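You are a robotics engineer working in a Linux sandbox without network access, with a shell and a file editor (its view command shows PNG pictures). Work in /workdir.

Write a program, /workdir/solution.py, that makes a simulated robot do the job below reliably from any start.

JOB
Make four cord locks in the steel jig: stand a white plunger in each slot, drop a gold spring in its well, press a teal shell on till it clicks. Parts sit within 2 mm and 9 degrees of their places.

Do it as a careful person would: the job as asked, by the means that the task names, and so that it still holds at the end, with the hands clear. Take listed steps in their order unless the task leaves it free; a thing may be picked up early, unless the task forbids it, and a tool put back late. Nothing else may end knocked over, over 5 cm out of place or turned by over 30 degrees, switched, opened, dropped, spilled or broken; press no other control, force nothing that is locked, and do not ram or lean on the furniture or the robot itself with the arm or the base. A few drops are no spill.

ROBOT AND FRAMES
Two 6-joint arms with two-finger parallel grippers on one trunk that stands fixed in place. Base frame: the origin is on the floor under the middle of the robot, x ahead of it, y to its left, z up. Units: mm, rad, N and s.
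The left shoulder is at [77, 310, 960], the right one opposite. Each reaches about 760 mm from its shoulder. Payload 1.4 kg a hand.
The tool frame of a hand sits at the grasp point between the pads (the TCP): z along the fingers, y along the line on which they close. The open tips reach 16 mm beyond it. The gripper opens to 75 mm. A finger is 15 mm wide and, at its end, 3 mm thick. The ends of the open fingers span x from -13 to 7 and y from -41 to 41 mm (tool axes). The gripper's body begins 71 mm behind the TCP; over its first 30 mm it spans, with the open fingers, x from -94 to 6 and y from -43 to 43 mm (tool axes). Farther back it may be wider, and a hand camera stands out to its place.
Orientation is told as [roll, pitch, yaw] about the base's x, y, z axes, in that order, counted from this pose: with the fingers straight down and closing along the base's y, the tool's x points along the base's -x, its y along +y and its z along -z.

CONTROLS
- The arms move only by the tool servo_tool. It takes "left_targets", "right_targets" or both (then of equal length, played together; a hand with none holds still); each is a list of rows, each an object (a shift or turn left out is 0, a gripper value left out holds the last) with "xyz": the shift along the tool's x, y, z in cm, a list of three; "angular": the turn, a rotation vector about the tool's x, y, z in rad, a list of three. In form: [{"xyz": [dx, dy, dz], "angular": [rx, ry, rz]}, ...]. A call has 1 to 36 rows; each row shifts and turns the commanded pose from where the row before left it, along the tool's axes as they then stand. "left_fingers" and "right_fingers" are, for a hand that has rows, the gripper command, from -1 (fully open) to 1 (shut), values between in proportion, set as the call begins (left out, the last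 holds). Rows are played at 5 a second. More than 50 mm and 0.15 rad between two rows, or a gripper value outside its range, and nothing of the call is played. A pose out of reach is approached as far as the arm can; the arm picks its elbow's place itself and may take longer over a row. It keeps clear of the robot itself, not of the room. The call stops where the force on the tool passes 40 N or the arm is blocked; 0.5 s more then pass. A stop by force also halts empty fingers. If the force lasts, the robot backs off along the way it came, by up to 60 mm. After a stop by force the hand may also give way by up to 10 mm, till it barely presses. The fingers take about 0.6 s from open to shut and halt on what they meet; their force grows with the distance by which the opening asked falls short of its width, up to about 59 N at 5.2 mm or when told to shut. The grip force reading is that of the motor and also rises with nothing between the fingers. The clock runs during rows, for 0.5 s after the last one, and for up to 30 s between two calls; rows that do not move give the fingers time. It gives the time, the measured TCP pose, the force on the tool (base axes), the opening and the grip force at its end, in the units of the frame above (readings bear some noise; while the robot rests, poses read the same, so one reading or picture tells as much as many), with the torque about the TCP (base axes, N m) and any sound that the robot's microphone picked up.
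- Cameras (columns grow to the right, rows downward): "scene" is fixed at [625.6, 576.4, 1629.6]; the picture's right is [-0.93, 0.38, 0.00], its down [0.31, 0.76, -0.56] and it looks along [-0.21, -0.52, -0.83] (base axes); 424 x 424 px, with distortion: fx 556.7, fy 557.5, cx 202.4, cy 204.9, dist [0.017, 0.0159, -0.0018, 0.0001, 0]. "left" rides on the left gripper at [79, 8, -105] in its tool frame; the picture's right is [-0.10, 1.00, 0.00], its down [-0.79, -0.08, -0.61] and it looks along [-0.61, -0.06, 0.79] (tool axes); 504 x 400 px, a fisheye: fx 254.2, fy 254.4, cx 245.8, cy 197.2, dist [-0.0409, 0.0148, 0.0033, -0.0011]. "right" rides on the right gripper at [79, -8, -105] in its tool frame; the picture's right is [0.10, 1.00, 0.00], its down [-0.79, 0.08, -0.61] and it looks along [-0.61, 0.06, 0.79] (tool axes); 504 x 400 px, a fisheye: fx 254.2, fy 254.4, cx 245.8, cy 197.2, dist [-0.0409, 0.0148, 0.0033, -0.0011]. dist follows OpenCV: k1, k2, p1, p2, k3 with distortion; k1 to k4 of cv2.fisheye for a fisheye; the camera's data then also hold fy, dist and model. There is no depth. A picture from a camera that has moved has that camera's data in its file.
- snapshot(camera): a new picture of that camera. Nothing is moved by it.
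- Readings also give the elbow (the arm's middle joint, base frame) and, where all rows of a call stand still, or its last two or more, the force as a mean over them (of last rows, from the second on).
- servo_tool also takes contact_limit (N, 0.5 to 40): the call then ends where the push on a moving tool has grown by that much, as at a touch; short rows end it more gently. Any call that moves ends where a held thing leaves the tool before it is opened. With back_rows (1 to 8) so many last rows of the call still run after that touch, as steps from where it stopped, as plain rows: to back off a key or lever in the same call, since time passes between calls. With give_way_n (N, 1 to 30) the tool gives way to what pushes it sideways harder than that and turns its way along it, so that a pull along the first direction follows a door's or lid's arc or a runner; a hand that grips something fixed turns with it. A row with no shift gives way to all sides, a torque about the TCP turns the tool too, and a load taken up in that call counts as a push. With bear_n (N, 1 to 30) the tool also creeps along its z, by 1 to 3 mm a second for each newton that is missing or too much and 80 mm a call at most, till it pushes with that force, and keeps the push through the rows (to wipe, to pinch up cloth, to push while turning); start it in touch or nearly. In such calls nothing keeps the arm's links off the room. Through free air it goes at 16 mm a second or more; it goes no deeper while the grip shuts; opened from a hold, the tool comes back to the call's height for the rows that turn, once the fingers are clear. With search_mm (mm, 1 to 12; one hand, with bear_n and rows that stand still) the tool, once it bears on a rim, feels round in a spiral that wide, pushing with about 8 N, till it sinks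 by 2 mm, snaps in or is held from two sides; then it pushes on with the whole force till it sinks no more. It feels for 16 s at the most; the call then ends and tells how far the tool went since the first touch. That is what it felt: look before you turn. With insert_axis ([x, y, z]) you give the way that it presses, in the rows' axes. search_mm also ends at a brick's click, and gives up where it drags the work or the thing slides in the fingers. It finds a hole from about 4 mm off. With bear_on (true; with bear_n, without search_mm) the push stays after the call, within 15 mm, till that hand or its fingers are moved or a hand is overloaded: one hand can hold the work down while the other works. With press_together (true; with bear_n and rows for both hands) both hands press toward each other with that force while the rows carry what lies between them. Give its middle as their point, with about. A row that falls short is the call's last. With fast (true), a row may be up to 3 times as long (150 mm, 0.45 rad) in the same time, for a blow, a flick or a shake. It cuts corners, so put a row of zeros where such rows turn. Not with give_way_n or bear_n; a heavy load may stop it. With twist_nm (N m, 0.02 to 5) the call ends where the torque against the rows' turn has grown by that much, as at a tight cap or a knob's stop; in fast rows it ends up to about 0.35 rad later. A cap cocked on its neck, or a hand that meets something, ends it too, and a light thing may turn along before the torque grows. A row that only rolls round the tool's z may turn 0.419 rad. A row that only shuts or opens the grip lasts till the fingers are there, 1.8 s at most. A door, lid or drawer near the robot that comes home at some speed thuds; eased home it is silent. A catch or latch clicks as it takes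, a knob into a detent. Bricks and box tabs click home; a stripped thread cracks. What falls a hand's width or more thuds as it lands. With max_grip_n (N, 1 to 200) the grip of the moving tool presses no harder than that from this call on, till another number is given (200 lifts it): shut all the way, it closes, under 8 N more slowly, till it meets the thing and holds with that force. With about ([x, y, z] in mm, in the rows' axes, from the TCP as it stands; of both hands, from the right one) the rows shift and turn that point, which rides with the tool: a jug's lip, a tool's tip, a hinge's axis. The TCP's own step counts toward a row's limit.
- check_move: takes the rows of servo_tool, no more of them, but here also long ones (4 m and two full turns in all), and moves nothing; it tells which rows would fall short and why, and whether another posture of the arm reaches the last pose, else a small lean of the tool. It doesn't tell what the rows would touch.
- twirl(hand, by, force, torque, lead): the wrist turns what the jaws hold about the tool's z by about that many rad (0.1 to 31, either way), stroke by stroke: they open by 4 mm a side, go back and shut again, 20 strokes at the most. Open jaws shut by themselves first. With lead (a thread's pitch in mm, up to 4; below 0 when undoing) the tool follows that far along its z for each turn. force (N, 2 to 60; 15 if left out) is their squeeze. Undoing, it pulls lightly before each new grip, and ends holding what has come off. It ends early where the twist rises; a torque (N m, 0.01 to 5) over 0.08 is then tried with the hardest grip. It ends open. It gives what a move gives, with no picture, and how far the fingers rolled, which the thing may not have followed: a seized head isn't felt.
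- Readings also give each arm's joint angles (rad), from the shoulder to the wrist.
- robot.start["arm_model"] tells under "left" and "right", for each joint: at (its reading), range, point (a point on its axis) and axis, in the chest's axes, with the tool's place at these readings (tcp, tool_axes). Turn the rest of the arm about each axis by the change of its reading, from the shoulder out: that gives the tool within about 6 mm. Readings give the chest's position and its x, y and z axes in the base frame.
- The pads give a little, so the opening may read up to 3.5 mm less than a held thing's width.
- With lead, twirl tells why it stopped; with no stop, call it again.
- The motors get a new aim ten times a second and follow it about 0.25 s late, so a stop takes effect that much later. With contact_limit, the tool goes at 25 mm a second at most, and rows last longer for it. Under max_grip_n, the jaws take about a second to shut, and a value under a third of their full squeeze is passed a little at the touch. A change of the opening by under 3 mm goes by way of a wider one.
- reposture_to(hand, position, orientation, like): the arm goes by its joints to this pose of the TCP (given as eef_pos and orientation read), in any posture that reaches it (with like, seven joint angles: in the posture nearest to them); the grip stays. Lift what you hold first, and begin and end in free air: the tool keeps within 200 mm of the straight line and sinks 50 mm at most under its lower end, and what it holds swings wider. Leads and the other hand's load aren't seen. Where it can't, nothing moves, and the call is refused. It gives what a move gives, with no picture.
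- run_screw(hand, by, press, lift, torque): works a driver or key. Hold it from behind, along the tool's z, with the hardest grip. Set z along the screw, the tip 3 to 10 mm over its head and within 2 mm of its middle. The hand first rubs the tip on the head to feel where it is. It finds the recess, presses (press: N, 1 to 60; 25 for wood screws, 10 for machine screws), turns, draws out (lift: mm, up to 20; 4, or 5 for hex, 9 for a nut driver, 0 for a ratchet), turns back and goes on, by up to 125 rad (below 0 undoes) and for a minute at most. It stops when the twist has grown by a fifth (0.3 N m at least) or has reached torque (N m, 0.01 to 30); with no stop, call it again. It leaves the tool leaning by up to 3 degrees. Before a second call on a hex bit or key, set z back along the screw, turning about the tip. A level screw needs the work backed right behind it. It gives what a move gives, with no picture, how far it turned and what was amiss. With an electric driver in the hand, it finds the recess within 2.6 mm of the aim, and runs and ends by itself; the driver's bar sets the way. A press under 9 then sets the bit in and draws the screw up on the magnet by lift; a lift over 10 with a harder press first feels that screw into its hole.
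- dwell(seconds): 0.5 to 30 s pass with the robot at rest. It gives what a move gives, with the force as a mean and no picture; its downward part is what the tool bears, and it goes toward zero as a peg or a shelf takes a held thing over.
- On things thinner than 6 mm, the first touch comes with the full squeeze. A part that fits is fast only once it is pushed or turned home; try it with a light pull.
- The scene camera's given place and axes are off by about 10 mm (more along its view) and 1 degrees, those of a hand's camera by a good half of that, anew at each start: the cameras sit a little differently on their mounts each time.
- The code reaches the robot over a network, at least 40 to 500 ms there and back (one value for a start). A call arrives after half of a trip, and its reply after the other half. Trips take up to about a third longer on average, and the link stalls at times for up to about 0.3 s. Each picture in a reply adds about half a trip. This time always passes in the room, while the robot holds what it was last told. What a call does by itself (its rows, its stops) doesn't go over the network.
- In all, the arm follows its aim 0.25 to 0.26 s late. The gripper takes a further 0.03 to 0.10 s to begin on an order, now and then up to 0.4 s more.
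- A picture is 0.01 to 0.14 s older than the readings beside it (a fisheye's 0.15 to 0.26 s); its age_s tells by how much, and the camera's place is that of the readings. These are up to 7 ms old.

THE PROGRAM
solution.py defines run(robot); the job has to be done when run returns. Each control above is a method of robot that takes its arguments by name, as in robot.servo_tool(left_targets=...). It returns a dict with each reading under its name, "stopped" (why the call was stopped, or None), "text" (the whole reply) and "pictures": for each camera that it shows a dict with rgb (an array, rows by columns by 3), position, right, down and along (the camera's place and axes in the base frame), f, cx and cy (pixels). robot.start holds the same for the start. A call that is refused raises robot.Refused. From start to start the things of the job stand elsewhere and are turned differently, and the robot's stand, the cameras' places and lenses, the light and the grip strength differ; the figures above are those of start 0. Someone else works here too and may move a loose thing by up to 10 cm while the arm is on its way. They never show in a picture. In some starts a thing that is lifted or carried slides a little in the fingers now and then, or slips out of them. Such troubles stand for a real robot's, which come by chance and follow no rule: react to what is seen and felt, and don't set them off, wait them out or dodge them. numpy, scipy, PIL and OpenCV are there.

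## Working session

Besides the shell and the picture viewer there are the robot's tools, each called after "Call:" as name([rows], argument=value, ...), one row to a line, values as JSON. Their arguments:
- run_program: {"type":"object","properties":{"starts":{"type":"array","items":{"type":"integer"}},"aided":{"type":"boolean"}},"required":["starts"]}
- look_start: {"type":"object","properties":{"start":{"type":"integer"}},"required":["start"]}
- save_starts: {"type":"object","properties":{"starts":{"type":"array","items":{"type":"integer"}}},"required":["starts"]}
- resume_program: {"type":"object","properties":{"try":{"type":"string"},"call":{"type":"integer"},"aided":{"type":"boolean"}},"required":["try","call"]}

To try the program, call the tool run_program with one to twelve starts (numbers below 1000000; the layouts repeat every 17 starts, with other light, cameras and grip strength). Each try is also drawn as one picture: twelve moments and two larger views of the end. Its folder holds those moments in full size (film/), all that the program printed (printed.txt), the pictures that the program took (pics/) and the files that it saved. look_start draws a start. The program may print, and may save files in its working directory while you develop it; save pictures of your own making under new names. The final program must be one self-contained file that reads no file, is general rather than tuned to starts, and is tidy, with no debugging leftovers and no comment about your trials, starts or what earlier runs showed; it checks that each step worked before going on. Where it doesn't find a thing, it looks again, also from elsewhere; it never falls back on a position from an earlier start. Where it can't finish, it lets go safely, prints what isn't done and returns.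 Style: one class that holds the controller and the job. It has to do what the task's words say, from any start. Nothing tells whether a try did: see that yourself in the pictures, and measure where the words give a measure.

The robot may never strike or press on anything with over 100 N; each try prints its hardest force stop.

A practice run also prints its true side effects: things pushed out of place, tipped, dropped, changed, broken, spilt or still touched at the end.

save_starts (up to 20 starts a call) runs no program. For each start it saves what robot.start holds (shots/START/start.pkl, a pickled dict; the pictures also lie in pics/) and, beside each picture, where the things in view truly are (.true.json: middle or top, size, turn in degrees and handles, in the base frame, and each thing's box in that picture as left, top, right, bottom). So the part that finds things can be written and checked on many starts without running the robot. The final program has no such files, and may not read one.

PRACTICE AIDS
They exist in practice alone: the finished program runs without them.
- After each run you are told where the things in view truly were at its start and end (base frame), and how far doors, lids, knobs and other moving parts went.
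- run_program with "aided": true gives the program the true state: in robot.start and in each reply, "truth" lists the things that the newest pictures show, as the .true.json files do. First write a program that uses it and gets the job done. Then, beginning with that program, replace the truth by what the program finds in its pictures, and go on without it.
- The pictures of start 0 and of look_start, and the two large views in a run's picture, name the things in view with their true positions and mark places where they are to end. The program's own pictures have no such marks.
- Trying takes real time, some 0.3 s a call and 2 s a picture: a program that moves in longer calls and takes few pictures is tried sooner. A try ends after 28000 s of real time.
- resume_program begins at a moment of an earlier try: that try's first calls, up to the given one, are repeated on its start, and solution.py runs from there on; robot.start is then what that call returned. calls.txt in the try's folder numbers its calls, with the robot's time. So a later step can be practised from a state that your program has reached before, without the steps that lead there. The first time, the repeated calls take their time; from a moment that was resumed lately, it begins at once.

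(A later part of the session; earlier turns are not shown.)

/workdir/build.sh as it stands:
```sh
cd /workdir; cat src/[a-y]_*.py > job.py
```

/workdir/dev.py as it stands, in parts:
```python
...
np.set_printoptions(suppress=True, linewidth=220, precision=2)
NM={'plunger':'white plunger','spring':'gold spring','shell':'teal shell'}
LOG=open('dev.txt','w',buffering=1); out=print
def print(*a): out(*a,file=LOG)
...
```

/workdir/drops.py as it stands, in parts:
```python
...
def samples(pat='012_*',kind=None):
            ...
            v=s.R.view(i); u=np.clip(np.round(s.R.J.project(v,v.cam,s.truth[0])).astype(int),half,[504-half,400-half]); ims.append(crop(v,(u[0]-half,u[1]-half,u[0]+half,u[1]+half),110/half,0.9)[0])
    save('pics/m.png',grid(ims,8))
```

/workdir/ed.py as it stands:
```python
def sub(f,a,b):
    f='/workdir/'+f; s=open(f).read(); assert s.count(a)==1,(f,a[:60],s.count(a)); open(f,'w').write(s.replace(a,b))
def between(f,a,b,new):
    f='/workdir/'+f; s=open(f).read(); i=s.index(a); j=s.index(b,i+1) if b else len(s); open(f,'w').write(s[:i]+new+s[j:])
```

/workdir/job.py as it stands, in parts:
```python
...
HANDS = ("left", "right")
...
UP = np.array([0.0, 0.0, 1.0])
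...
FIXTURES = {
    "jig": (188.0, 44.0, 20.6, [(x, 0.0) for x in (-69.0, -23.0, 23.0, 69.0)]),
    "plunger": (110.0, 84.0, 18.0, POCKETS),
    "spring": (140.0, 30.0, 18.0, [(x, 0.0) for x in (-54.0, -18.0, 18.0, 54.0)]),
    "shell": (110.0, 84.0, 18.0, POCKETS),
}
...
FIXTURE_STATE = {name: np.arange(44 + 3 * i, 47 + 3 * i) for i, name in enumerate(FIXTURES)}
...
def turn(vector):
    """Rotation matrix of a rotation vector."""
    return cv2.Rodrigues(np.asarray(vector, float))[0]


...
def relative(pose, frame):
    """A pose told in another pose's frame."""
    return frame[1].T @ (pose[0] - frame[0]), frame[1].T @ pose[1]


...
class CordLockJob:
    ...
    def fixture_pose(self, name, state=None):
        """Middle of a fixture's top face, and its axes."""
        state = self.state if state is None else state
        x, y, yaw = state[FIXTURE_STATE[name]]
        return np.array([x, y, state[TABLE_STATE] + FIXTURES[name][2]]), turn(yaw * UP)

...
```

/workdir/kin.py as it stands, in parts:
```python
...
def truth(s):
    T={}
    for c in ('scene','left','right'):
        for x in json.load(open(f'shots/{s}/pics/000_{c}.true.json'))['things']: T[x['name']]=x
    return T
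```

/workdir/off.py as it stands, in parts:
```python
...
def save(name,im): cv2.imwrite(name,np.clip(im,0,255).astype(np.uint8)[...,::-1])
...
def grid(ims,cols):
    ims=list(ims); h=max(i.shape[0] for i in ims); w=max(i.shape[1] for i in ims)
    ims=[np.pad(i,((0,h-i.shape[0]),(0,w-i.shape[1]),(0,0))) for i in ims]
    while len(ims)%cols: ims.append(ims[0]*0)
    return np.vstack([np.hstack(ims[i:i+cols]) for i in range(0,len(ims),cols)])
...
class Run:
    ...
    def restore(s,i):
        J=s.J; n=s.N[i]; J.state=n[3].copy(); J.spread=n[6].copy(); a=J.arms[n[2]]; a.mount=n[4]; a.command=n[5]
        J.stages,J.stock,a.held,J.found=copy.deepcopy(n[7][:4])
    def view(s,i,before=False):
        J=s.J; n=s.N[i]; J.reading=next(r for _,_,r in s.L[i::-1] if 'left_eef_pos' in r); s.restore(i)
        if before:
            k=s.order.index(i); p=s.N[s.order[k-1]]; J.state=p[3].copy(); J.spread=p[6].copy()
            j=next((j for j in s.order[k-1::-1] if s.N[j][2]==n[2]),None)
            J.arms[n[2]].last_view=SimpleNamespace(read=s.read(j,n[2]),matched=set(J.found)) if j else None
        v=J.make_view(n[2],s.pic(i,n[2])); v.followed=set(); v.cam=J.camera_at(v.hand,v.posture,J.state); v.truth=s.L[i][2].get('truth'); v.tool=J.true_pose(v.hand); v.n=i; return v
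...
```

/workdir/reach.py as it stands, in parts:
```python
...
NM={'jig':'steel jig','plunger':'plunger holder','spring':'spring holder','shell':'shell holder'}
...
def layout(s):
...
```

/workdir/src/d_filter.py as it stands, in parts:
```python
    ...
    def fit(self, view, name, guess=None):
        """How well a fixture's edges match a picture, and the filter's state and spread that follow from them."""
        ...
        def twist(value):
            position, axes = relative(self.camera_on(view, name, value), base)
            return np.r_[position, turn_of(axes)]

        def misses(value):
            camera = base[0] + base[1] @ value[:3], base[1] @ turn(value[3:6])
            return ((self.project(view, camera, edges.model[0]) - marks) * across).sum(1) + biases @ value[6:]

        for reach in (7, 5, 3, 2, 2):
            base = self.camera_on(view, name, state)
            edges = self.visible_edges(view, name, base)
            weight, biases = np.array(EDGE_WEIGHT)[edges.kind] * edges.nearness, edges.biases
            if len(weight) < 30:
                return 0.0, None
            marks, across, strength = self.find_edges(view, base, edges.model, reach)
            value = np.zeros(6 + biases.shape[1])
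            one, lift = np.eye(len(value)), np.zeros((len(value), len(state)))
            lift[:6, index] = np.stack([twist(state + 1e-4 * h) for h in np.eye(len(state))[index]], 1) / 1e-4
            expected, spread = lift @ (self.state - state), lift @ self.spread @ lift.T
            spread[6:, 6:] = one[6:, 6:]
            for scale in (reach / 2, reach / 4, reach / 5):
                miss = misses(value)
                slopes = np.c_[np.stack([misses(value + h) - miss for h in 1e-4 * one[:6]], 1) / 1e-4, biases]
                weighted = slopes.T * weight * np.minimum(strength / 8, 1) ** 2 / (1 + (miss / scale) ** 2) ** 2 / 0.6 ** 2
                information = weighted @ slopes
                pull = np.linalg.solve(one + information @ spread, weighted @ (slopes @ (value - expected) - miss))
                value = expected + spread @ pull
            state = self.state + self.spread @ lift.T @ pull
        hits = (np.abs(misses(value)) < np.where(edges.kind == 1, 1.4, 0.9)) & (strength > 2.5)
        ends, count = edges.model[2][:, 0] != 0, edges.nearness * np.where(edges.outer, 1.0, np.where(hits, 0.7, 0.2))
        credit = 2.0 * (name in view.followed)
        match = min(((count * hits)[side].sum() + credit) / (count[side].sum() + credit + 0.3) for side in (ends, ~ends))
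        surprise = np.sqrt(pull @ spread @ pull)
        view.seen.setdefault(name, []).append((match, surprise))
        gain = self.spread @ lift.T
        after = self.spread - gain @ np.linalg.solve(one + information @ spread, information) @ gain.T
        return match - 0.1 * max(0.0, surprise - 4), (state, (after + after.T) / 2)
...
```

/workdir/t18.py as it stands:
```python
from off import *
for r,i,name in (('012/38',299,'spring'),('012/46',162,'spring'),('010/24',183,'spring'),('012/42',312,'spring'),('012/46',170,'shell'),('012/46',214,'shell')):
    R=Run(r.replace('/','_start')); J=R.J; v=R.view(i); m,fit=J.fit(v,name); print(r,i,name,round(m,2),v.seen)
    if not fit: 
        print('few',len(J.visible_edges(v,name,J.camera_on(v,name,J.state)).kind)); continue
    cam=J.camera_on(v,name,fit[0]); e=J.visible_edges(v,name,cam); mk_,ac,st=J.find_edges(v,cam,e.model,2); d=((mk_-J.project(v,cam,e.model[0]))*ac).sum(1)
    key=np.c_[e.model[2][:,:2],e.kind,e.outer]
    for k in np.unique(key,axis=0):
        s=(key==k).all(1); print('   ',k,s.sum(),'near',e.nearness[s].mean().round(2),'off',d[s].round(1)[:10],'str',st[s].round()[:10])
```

```bash
cd /workdir; cat > t19.py <<'E'
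from drops import *
for s in samples():
    J=s.R.J; s.R.restore(s.ids[-1])
    if not s.truth: print(s.run,s.tag,s.name,None); continue
    c=s.truth[0]; w=''
    for n in FIXTURES:
        p=relative((c,np.eye(3)),J.fixture_pose(n))[0]
        if abs(p[0])<FIXTURES[n][0]/2+20 and abs(p[1])<FIXTURES[n][1]/2+20: w+=f' {n}{p.round()}'
    print(s.run,s.tag,s.name,s.ids[0],'h',round(s.point[2]-740),'d',np.linalg.norm((c-s.point)[:2]).round(),'z',round(c[2]-740,1),'yaw',s.truth[1],'tilt',s.truth[2],w)
E
python3 t19.py | sort -k3,3 -k2,2 -s; python3 - <<'E'
import pickle
L=pickle.load(open('/workdir/runs/012_start38/log.pkl','rb'))
for t in L[0][2]['truth']: print(t)
E
```

```text
35 holder plunger 167 h 50 d 14.0 z 25.0 yaw 97.0 tilt 150  plunger[-44. -20.   8.]
36 holder plunger 151 h 70 d 11.0 z 23.0 yaw -84.0 tilt 9  plunger[28. 14.  5.]
38 holder plunger 147 h 65 d 19.0 z 21.0 yaw 176.0 tilt 90  plunger[ 46. -15.   4.]
41 holder plunger 162 h 58 d 56.0 z 22.0 yaw -63.0 tilt 0  plunger[26. 18.  5.]
42 holder plunger 160 h 67 d 77.0 z 22.0 yaw -84.0 tilt 0  plunger[ 23. -33.   3.]
46 holder plunger 152 h 50 d 19.0 z 25.0 yaw 74.0 tilt 151  plunger[-43. -38.   7.]
36 jig plunger 361 h 61 d 0.0 z 24.0 yaw -93.0 tilt 90  jig[-22.   1.   5.]
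38 jig plunger 323 h 59 d 11.0 z 24.0 yaw 99.0 tilt 90  jig[-66. -11.   4.]
41 jig plunger 386 h 57 d 7.0 z 24.0 yaw -97.0 tilt 90  jig[-25.   3.   4.]
42 jig plunger 337 h 66 d 17.0 z 24.0 yaw -91.0 tilt 90  jig[ 63. -15.   2.]
46 jig plunger 266 h 50 d 21.0 z 24.0 yaw 91.0 tilt 90  jig[-77. -17.   2.]
36 holder shell 211 h 48 d 11.0 z 23.0 yaw -73.0 tilt 20  shell[-32.  15.   7.]
38 holder shell 201 h 40 d 6.0 z 23.0 yaw -78.0 tilt 0  shell[35. 20.  6.]
41 holder shell 222 h 65 d 1.0 z 22.0 yaw -74.0 tilt 57  shell[30. 24.  5.]
42 holder shell 210 h 50 d 6.0 z 23.0 yaw -93.0 tilt 0  shell[24. 21.  4.]
35 jig shell 282 h 81 d 8.0 z 35.0 yaw -90.0 tilt 10  jig[-76.   4.  16.]
36 jig shell 302 h 72 d 13.0 z 34.0 yaw 90.0 tilt 13  jig[ 70. -14.  15.]
38 jig shell 289 h 67 d 3.0 z 34.0 yaw 92.0 tilt 0  jig[72. -0. 14.]
41 jig shell 322 h 74 d 3.0 z 34.0 yaw 92.0 tilt 0  jig[21. -4. 14.]
42 jig shell 295 h 73 d 9.0 z 34.0 yaw -89.0 tilt 0  jig[-29.  -6.  12.]
35 table shell 255 h 78 d 24.0 z 6.0 yaw -41.0 tilt 90 
36 table shell 272 h 62 d 43.0 z 6.0 yaw 113.0 tilt 90 
38 table shell 260 h 74 d 55.0 z 6.0 yaw -117.0 tilt 90 
41 table shell 289 h 69 d 3.0 z 33.0 yaw -89.0 tilt 0  jig[-76. -17.  13.]
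42 table shell 266 h 80 d 9.0 z 12.0 yaw -91.0 tilt 0 
35 holder spring 194 h 44 d 10.0 z 20.0 yaw -60.0 tilt 0  spring[-61.   8.   3.]
36 holder spring 183 h 54 d 14.0 z 20.0 yaw -37.0 tilt 90  spring[ 48. -13.   2.]
38 holder spring 173 h 38 d 4.0 z 20.0 yaw -137.0 tilt 14  spring[-15.  -3.   3.]
41 holder spring 192 h 46 d 36.0 z 20.0 yaw -61.0 tilt 0  spring[-54.  -4.   2.]
42 holder spring 182 h 59 d 16.0 z 20.0 yaw -41.0 tilt 90  spring[ 3. -9.  1.]
35 jig spring 311 h 63 d 10.0 z 31.0 yaw 88.0 tilt 0  jig[-30.   7.  12.]
36 jig spring 331 h 55 d 9.0 z 31.0 yaw -142.0 tilt 0  jig[-70.  -9.  12.]
41 jig spring 353 h 52 d 35.0 z 23.0 yaw 169.0 tilt 90  jig[-36. -12.   3.]
46 jig spring 237 h 71 d 55.0 z 2.0 yaw -90.0 tilt 90 
35 table spring 228 h 77 d 10.0 z 29.0 yaw 161.0 tilt 0  jig[-20.  27.  10.] spring[ 11. -27.  12.]
36 table spring 241 h 80 d 36.0 z 2.0 yaw -156.0 tilt 90  jig[-63.  34. -17.]
38 table spring 230 h 68 d 2.0 z 29.0 yaw 92.0 tilt 0  jig[ -7. -17.  10.]
41 table spring 258 h 82 d 4.0 z 8.0 yaw 90.0 tilt 0 
42 table spring 239 h 71 d 6.0 z 8.0 yaw -171.0 tilt 0  jig[ 23.  38. -14.]
46 table spring 194 h 82 d 13.0 z 8.0 yaw 161.0 tilt 0  spring[ -5. -26. -10.]
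{'name': 'steel jig', 'centre': [248.0, 255.0, 750.0], 'size': [188.0, 44.0, 21.0], 'yaw': -88.0, 'tilt': 0, 'foot_top_z': [740.0, 761.0]}
{'name': 'white plunger', 'centre': [346.0, 287.0, 762.0], 'size': [26.0, 6.0, 19.0], 'yaw': -89.0, 'tilt': 0, 'foot_top_z': [752.0, 771.0]}
{'name': 'white plunger', 'centre': [347.0, 227.0, 762.0], 'size': [26.0, 6.0, 19.0], 'yaw': -89.0, 'tilt': 0, 'foot_top_z': [752.0, 771.0]}
{'name': 'white plunger', 'centre': [394.0, 288.0, 762.0], 'size': [26.0, 6.0, 19.0], 'yaw': -89.0, 'tilt': 0, 'foot_top_z': [752.0, 771.0]}
{'name': 'white plunger', 'centre': [395.0, 228.0, 762.0], 'size': [26.0, 6.0, 19.0], 'yaw': -89.0, 'tilt': 0, 'foot_top_z': [752.0, 771.0]}
{'name': 'teal shell', 'centre': [365.0, -39.0, 763.0], 'size': [35.0, 11.0, 24.0], 'yaw': -79.0, 'tilt': 0, 'foot_top_z': [751.0, 775.0]}
{'name': 'teal shell', 'centre': [377.0, -98.0, 763.0], 'size': [35.0, 11.0, 24.0], 'yaw': -79.0, 'tilt': 0, 'foot_top_z': [751.0, 775.0]}
{'name': 'teal shell', 'centre': [412.0, -30.0, 763.0], 'size': [35.0, 11.0, 24.0], 'yaw': -79.0, 'tilt': 0, 'foot_top_z': [751.0, 775.0]}
{'name': 'teal shell', 'centre': [424.0, -89.0, 763.0], 'size': [35.0, 11.0, 24.0], 'yaw': -79.0, 'tilt': 0, 'foot_top_z': [751.0, 775.0]}
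{'name': 'finished teal lock', 'centre': [245.0, -120.0, 746.0], 'size': [35.0, 30.0, 11.0], 'yaw': -78.0, 'tilt': 0, 'foot_top_z': [740.0, 751.0]}
{'name': 'shell holder', 'centre': [395.0, -64.0, 749.0], 'size': [110.0, 84.0, 18.0], 'yaw': -79.0, 'tilt': 0, 'foot_top_z': [740.0, 758.0]}
{'name': 'spring holder', 'centre': [325.0, 114.0, 749.0], 'size': [140.0, 30.0, 18.0], 'yaw': -92.0, 'tilt': 0, 'foot_top_z': [740.0, 758.0]}
{'name': 'plunger holder', 'centre': [370.0, 258.0, 749.0], 'size': [110.0, 84.0, 18.0], 'yaw': -89.0, 'tilt': 0, 'foot_top_z': [740.0, 758.0]}
{'name': 'lid', 'centre': [510.0, 100.0, 799.0], 'size': [170.0, 98.0, 17.0], 'yaw': 98.0, 'tilt': 0, 'foot_top_z': [791.0, 808.0]}
{'name': 'lidded box for finished locks', 'centre': [510.0, 100.0, 770.0], 'size': [162.0, 90.0, 61.0], 'yaw': 98.0, 'tilt': 0, 'foot_top_z': [740.0, 801.0]}
{'name': 'ink pad', 'centre': [570.0, -200.0, 748.0], 'size': [110.0, 144.0, 16.0], 'yaw': 90.0, 'tilt': 0, 'foot_top_z': [740.0, 756.0]}
```

```bash
cd /workdir; cat > lay3.py <<'E'
from reach import *
ims=[]
for s in range(17):
    J,T=layout(s); im=np.full((330,470,3),255,np.uint8); k=0.45
    def px(p): return (int(235-(p[1])*k),int(330-(p[0])*k))
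    for n,t in T.items():
        if n in('white plunger','gold spring','teal shell'): continue
        y=np.radians(t['yaw']); L,W=t.get('size',[100,80])[:2]; c=np.array(t['centre'][:2]); P=[c+turn(y*UP)[:2,:2]@[a*L/2,b*W/2] for a,b in((-1,-1),(1,-1),(1,1),(-1,1))]
        col=(0,0,0) if n in NM.values() else (255,0,0)
        cv2.polylines(im,[np.array([px(p) for p in P])],True,col,1); cv2.putText(im,n[:6]+str(int(t.get('foot_top_z',[0,740])[1]-740)),px(c+[0,40]),0,0.35,col)
    for h in HANDS: cv2.circle(im,px(J.arms[h].upright[0]),4,(0,150,0),-1)
    for x in (100,200,300,400,500,600): cv2.putText(im,str(x),(0,px((x,0))[1]),0,0.35,(0,0,255))
    cv2.putText(im,str(s),(440,20),0,0.6,(0,0,0)); cv2.rectangle(im,(0,0),(469,329),(0,0,0)); ims.append(im)
save('pics/m.png',grid(ims,4))
E
python3 lay3.py
```

```text
Traceback (most recent call last):
  File "/workdir/lay3.py", line 8, in <module>
    y=np.radians(t['yaw']); L,W=t.get('size',[100,80])[:2]; c=np.array(t['centre'][:2]); P=[c+turn(y*UP)[:2,:2]@[a*L/2,b*W/2] for a,b in((-1,-1),(1,-1),(1,1),(-1,1))]
                 ~^^^^^^^
KeyError: 'yaw'
```

View /workdir/pics/m.png

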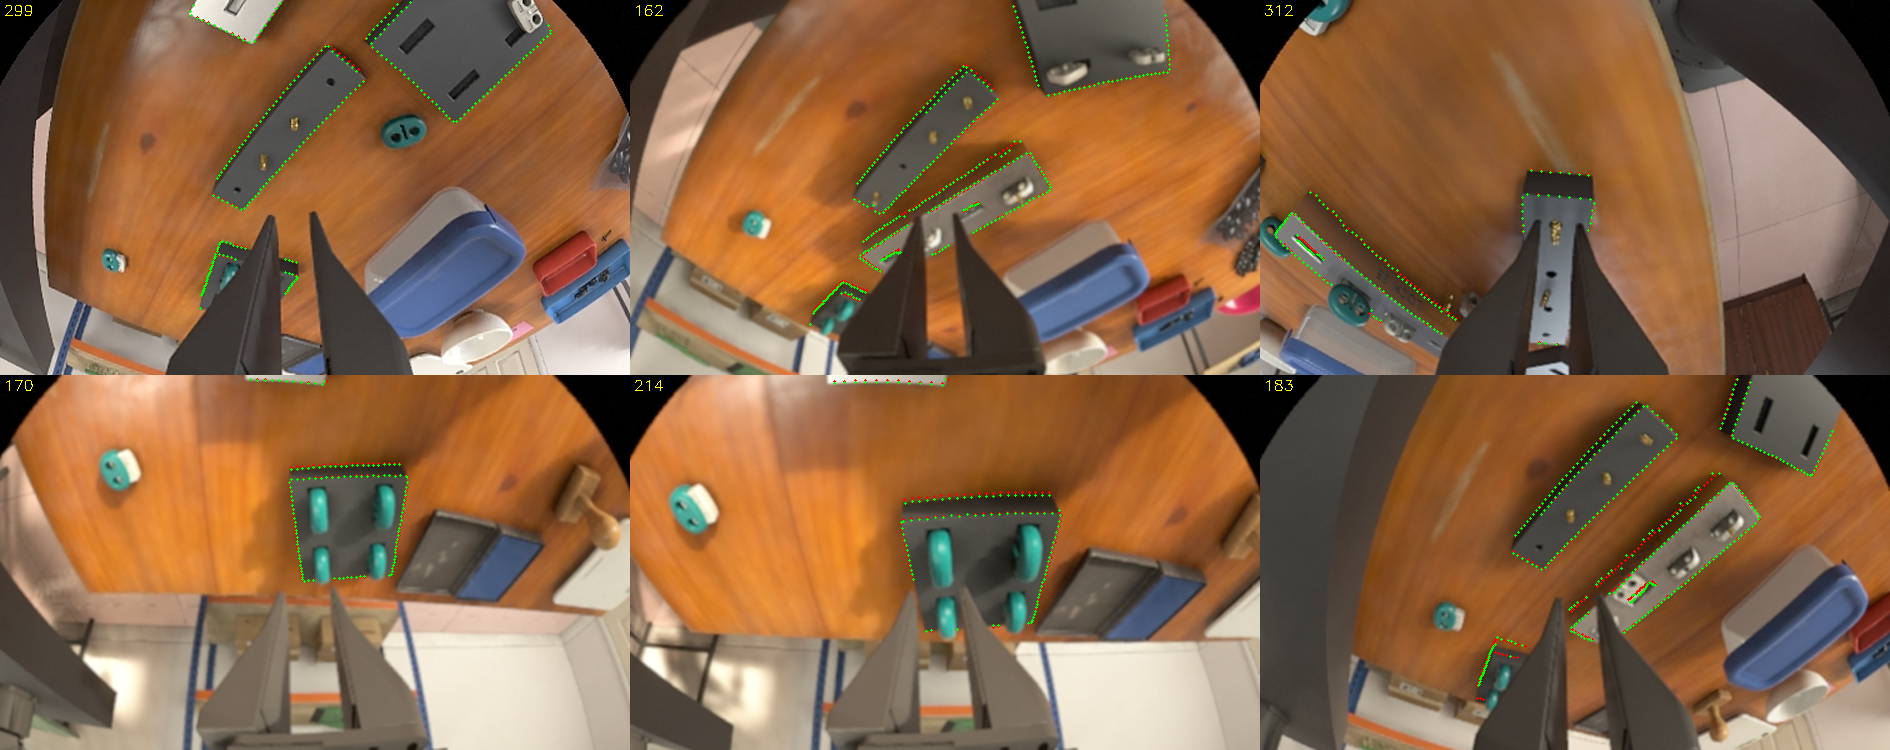

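```bash
cd /workdir; sed -i "s/np.radians(t\['yaw'\])/np.radians(t.get('yaw',0))/; s/np.array(t\['centre'\]\[:2\])/np.array((t.get('centre') or t.get('top'))[:2])/" lay3.py; python3 lay3.py
```

```text
missing 10 plunger
```

View /workdir/pics/m.png

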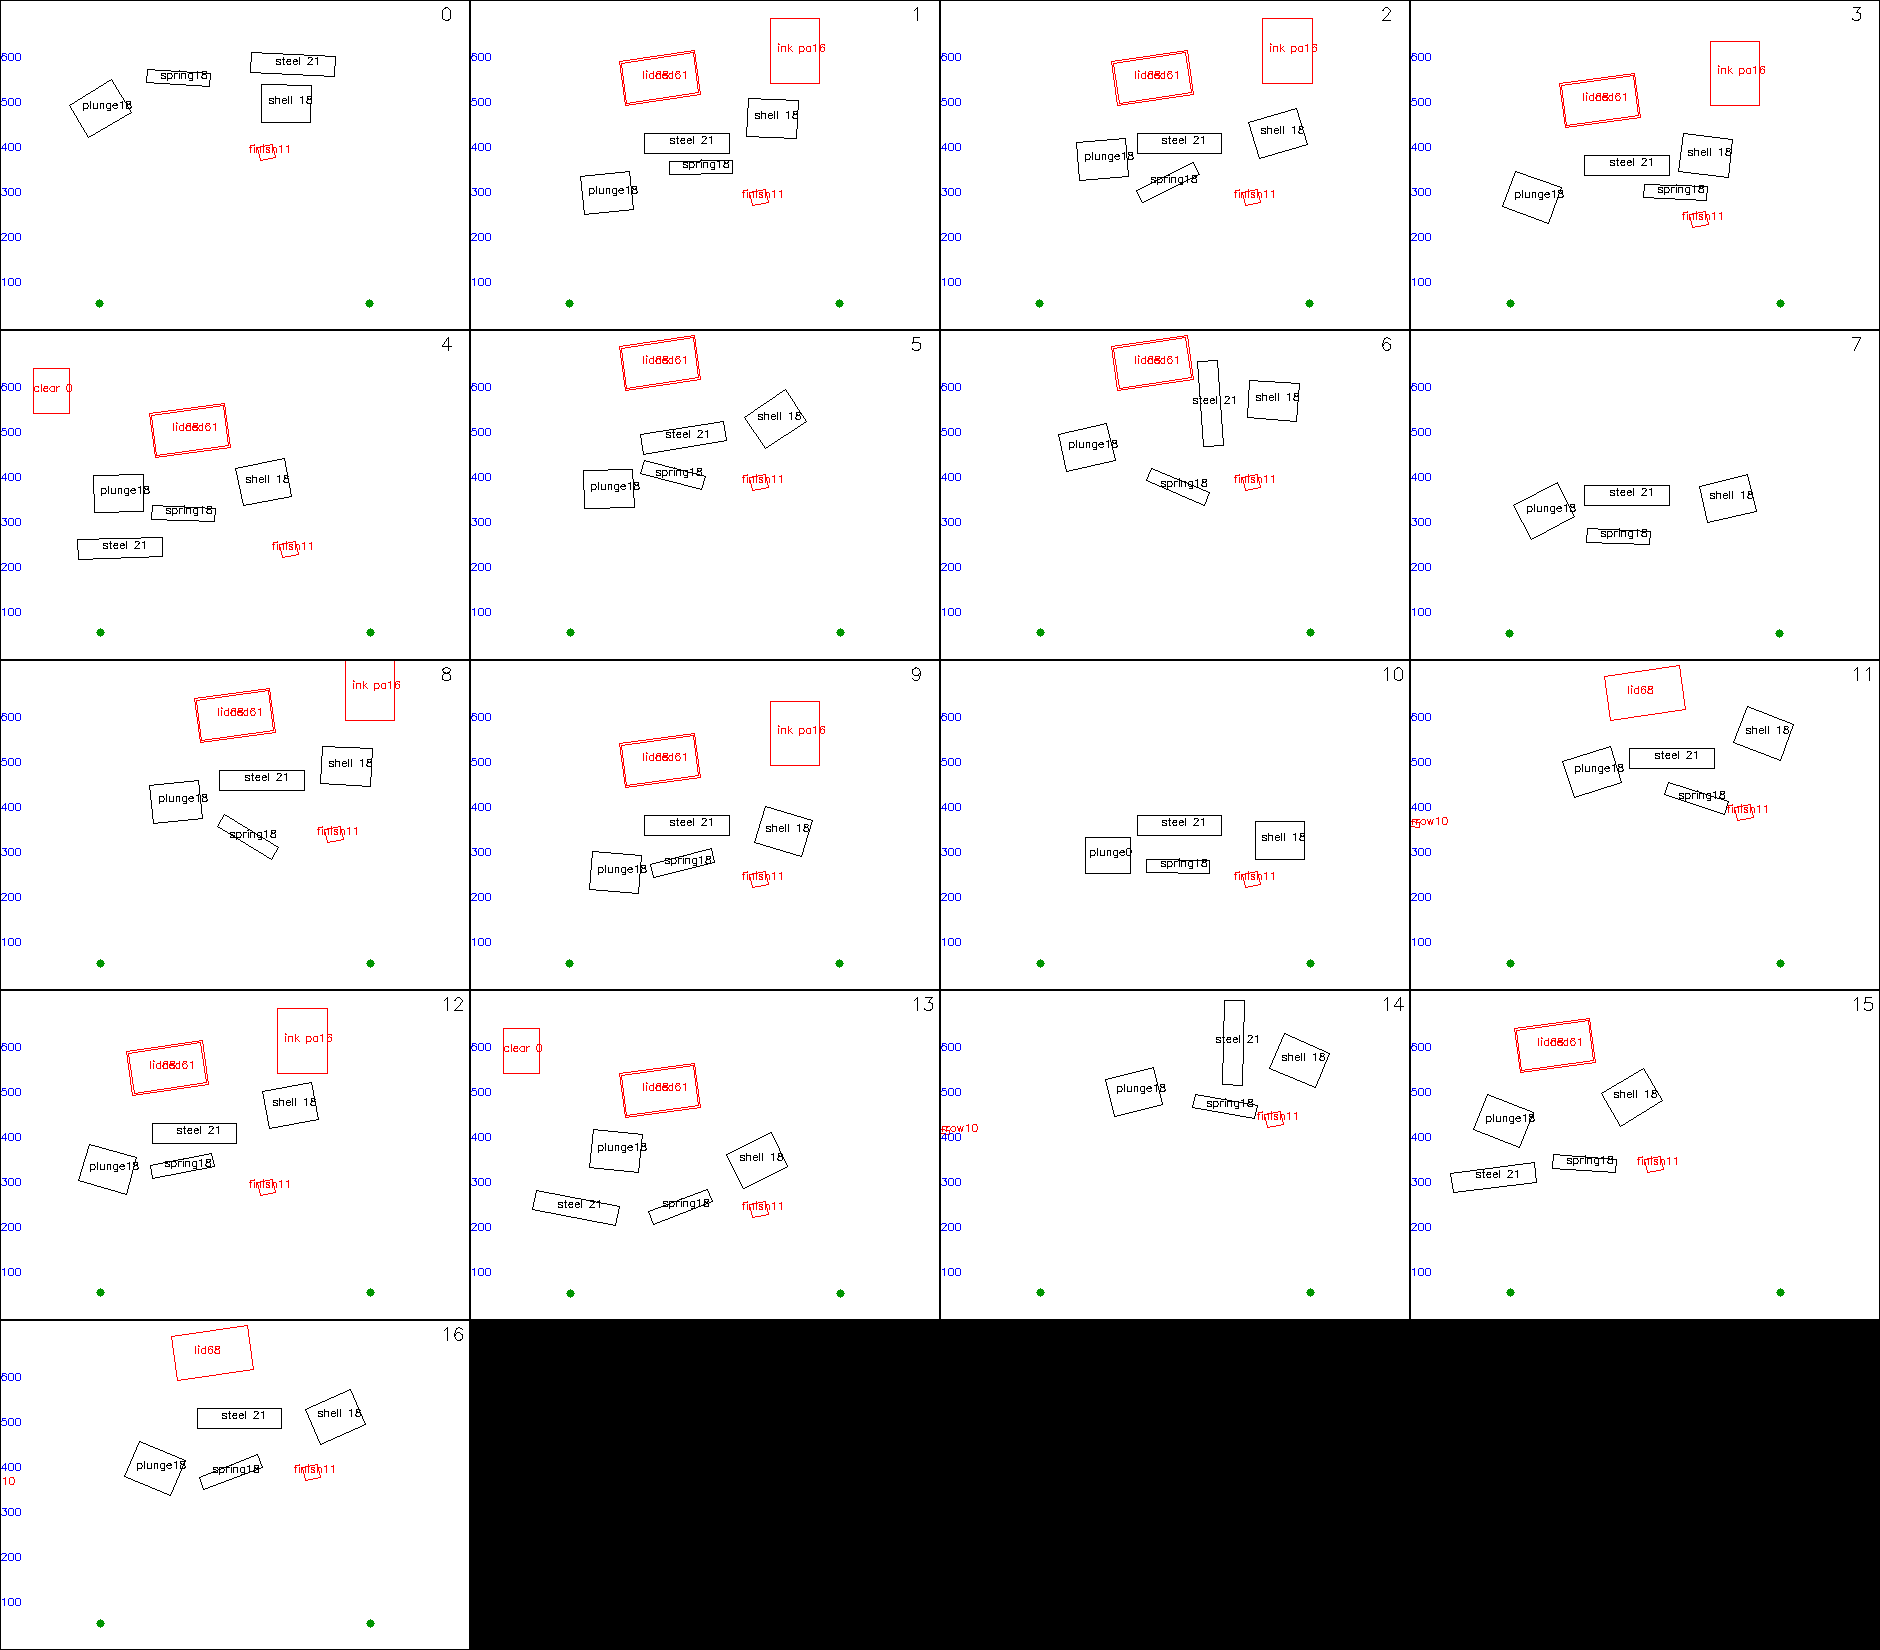

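```bash
cd /workdir; python3 - <<'E'
from ed import *
sub('src/d_filter.py','for reach in (7, 5, 3, 2, 2):','for reach in (7, 5, 3, 2, 3):')
sub('src/d_filter.py','if len(weight) < 30:','if len(weight) < (16 if name in view.followed else 30):')
sub('src/d_filter.py','for scale in (reach / 2, reach / 4, reach / 5):','for scale in (reach / 2, reach / 4, reach / 6):')
sub('src/d_filter.py','np.where(edges.kind == 1, 1.4, 0.9)) & (strength > 2.5)','np.where(edges.kind == 1, 2.6, 1.5)) & (strength > np.where(edges.outer, 5.0, 2.5))')
E
sh build.sh
cat > t20.py <<'E'
from off import *
rng=np.random.default_rng(0); pos=[]; neg=[]
for d in sorted(glob.glob('runs/010_*')+glob.glob('runs/012_*')):
    R=Run(d[5:]); J=R.J
    looks={int(l.split()[1]):l.split()[3] for l in open(d+('/dev.txt' if '012' in d else '/printed.txt')) if l.startswith('  look')}
    I=[i for i in looks if looks[i]!='None' and i in R.N]
    for i in rng.choice(I,min(len(I),14),replace=False):
        name=looks[i]; v=R.view(i); m=J.fit(v,name)[0]; pos.append((m,d[5:],i,name))
        idx=FIXTURE_STATE[name]; a=rng.uniform(0,6.3); J.state[idx]+=[*(rng.uniform(15,80)*np.array([np.cos(a),np.sin(a)])),rng.normal(0,0.2)]; J.spread[idx,idx]+=np.array([2,2,.01])**2
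        neg.append((J.fit(v,name)[0],d[5:],i,name))
for p in sorted(pos)[:12]: print('pos',p)
for p in sorted(neg)[-12:]: print('neg',p)
print(len(pos))
E
time python3 t20.py; python3 t18.py | grep -v '^  '
```

```text
pos (np.float64(0.0), '012_start35', np.int64(204), 'shell')
pos (np.float64(0.6314745375604701), '012_start35', np.int64(135), 'jig')
pos (np.float64(0.771538266046736), '012_start38', np.int64(127), 'jig')
pos (np.float64(0.7835127982600241), '012_start42', np.int64(131), 'jig')
pos (np.float64(0.7922977057435581), '012_start46', np.int64(115), 'jig')
pos (np.float64(0.8175058303874257), '012_start36', np.int64(121), 'jig')
pos (np.float64(0.8205008295925245), '012_start42', np.int64(140), 'jig')
pos (np.float64(0.8259668508287292), '012_start35', np.int64(159), 'plunger')
pos (np.float64(0.8657894736842104), '012_start36', np.int64(27), 'plunger')
pos (np.float64(0.8833922261484098), '012_start35', np.int64(154), 'plunger')
pos (np.float64(0.8866666666666668), '012_start36', np.int64(30), 'plunger')
pos (np.float64(0.890625), '012_start42', np.int64(23), 'plunger')
neg (np.float64(0.23365142451271592), '012_start38', np.int64(131), 'plunger')
neg (np.float64(0.2548848352107713), '012_start35', np.int64(23), 'plunger')
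neg (np.float64(0.2557261884444791), '012_start38', np.int64(190), 'shell')
neg (np.float64(0.2845188284518828), '012_start35', np.int64(31), 'plunger')
neg (np.float64(0.2896223583952696), '012_start46', np.int64(172), 'shell')
neg (np.float64(0.30252454739366924), '012_start46', np.int64(206), 'shell')
neg (np.float64(0.3230171590904158), '012_start38', np.int64(127), 'jig')
neg (np.float64(0.3234538975467921), '012_start46', np.int64(207), 'shell')
neg (np.float64(0.32917504013901805), '012_start41', np.int64(109), 'spring')
neg (np.float64(0.395632149187581), '012_start35', np.int64(135), 'jig')
neg (np.float64(0.403409090909091), '012_start42', np.int64(131), 'jig')
neg (np.float64(0.4153007224541666), '012_start35', np.int64(188), 'spring')
84
012/38 299 spring 0.97 {'spring': [(np.float64(0.9712566183445376), np.float64(0.8492166160598899))]}
012/46 162 spring 0.97 {'spring': [(np.float64(0.9666590426612409), np.float64(0.7996675472342927))]}
010/24 183 spring 0.97 {'spring': [(np.float64(0.9742812031161416), np.float64(0.9310508708073837))]}
012/42 312 spring 0.0 {}
few 28
012/46 170 shell 0.99 {'shell': [(np.float64(0.9906457208655232), np.float64(1.2290130797874872))]}
012/46 214 shell 0.99 {'shell': [(np.float64(0.99181867943582), np.float64(2.0034503886526167))]}
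real	0m8.815s
user	0m8.781s
sys	0m0.112s
```

```bash
cd /workdir; python3 drops.py spring 40 >/dev/null
```

```text
(no output)
```

View /workdir/pics/m.png

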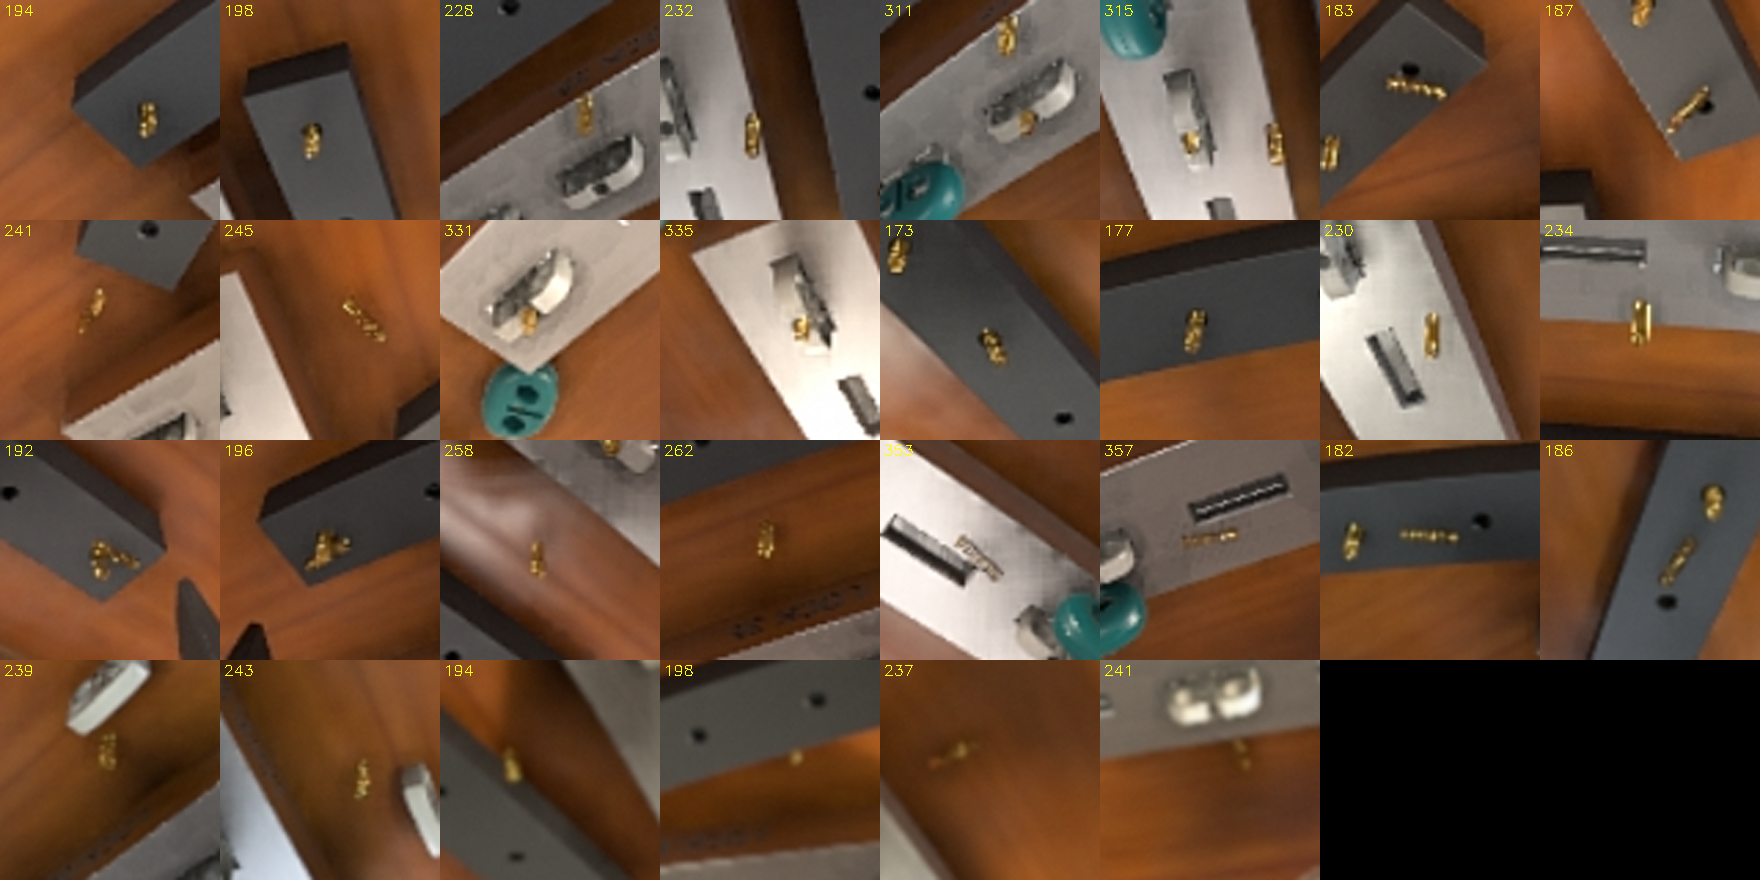

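```bash
cd /workdir; python3 drops.py plunger 36 >/dev/null; cp pics/m.png pics/m1.png; python3 drops.py shell 44 >/dev/null
```

```text
(no output)
```

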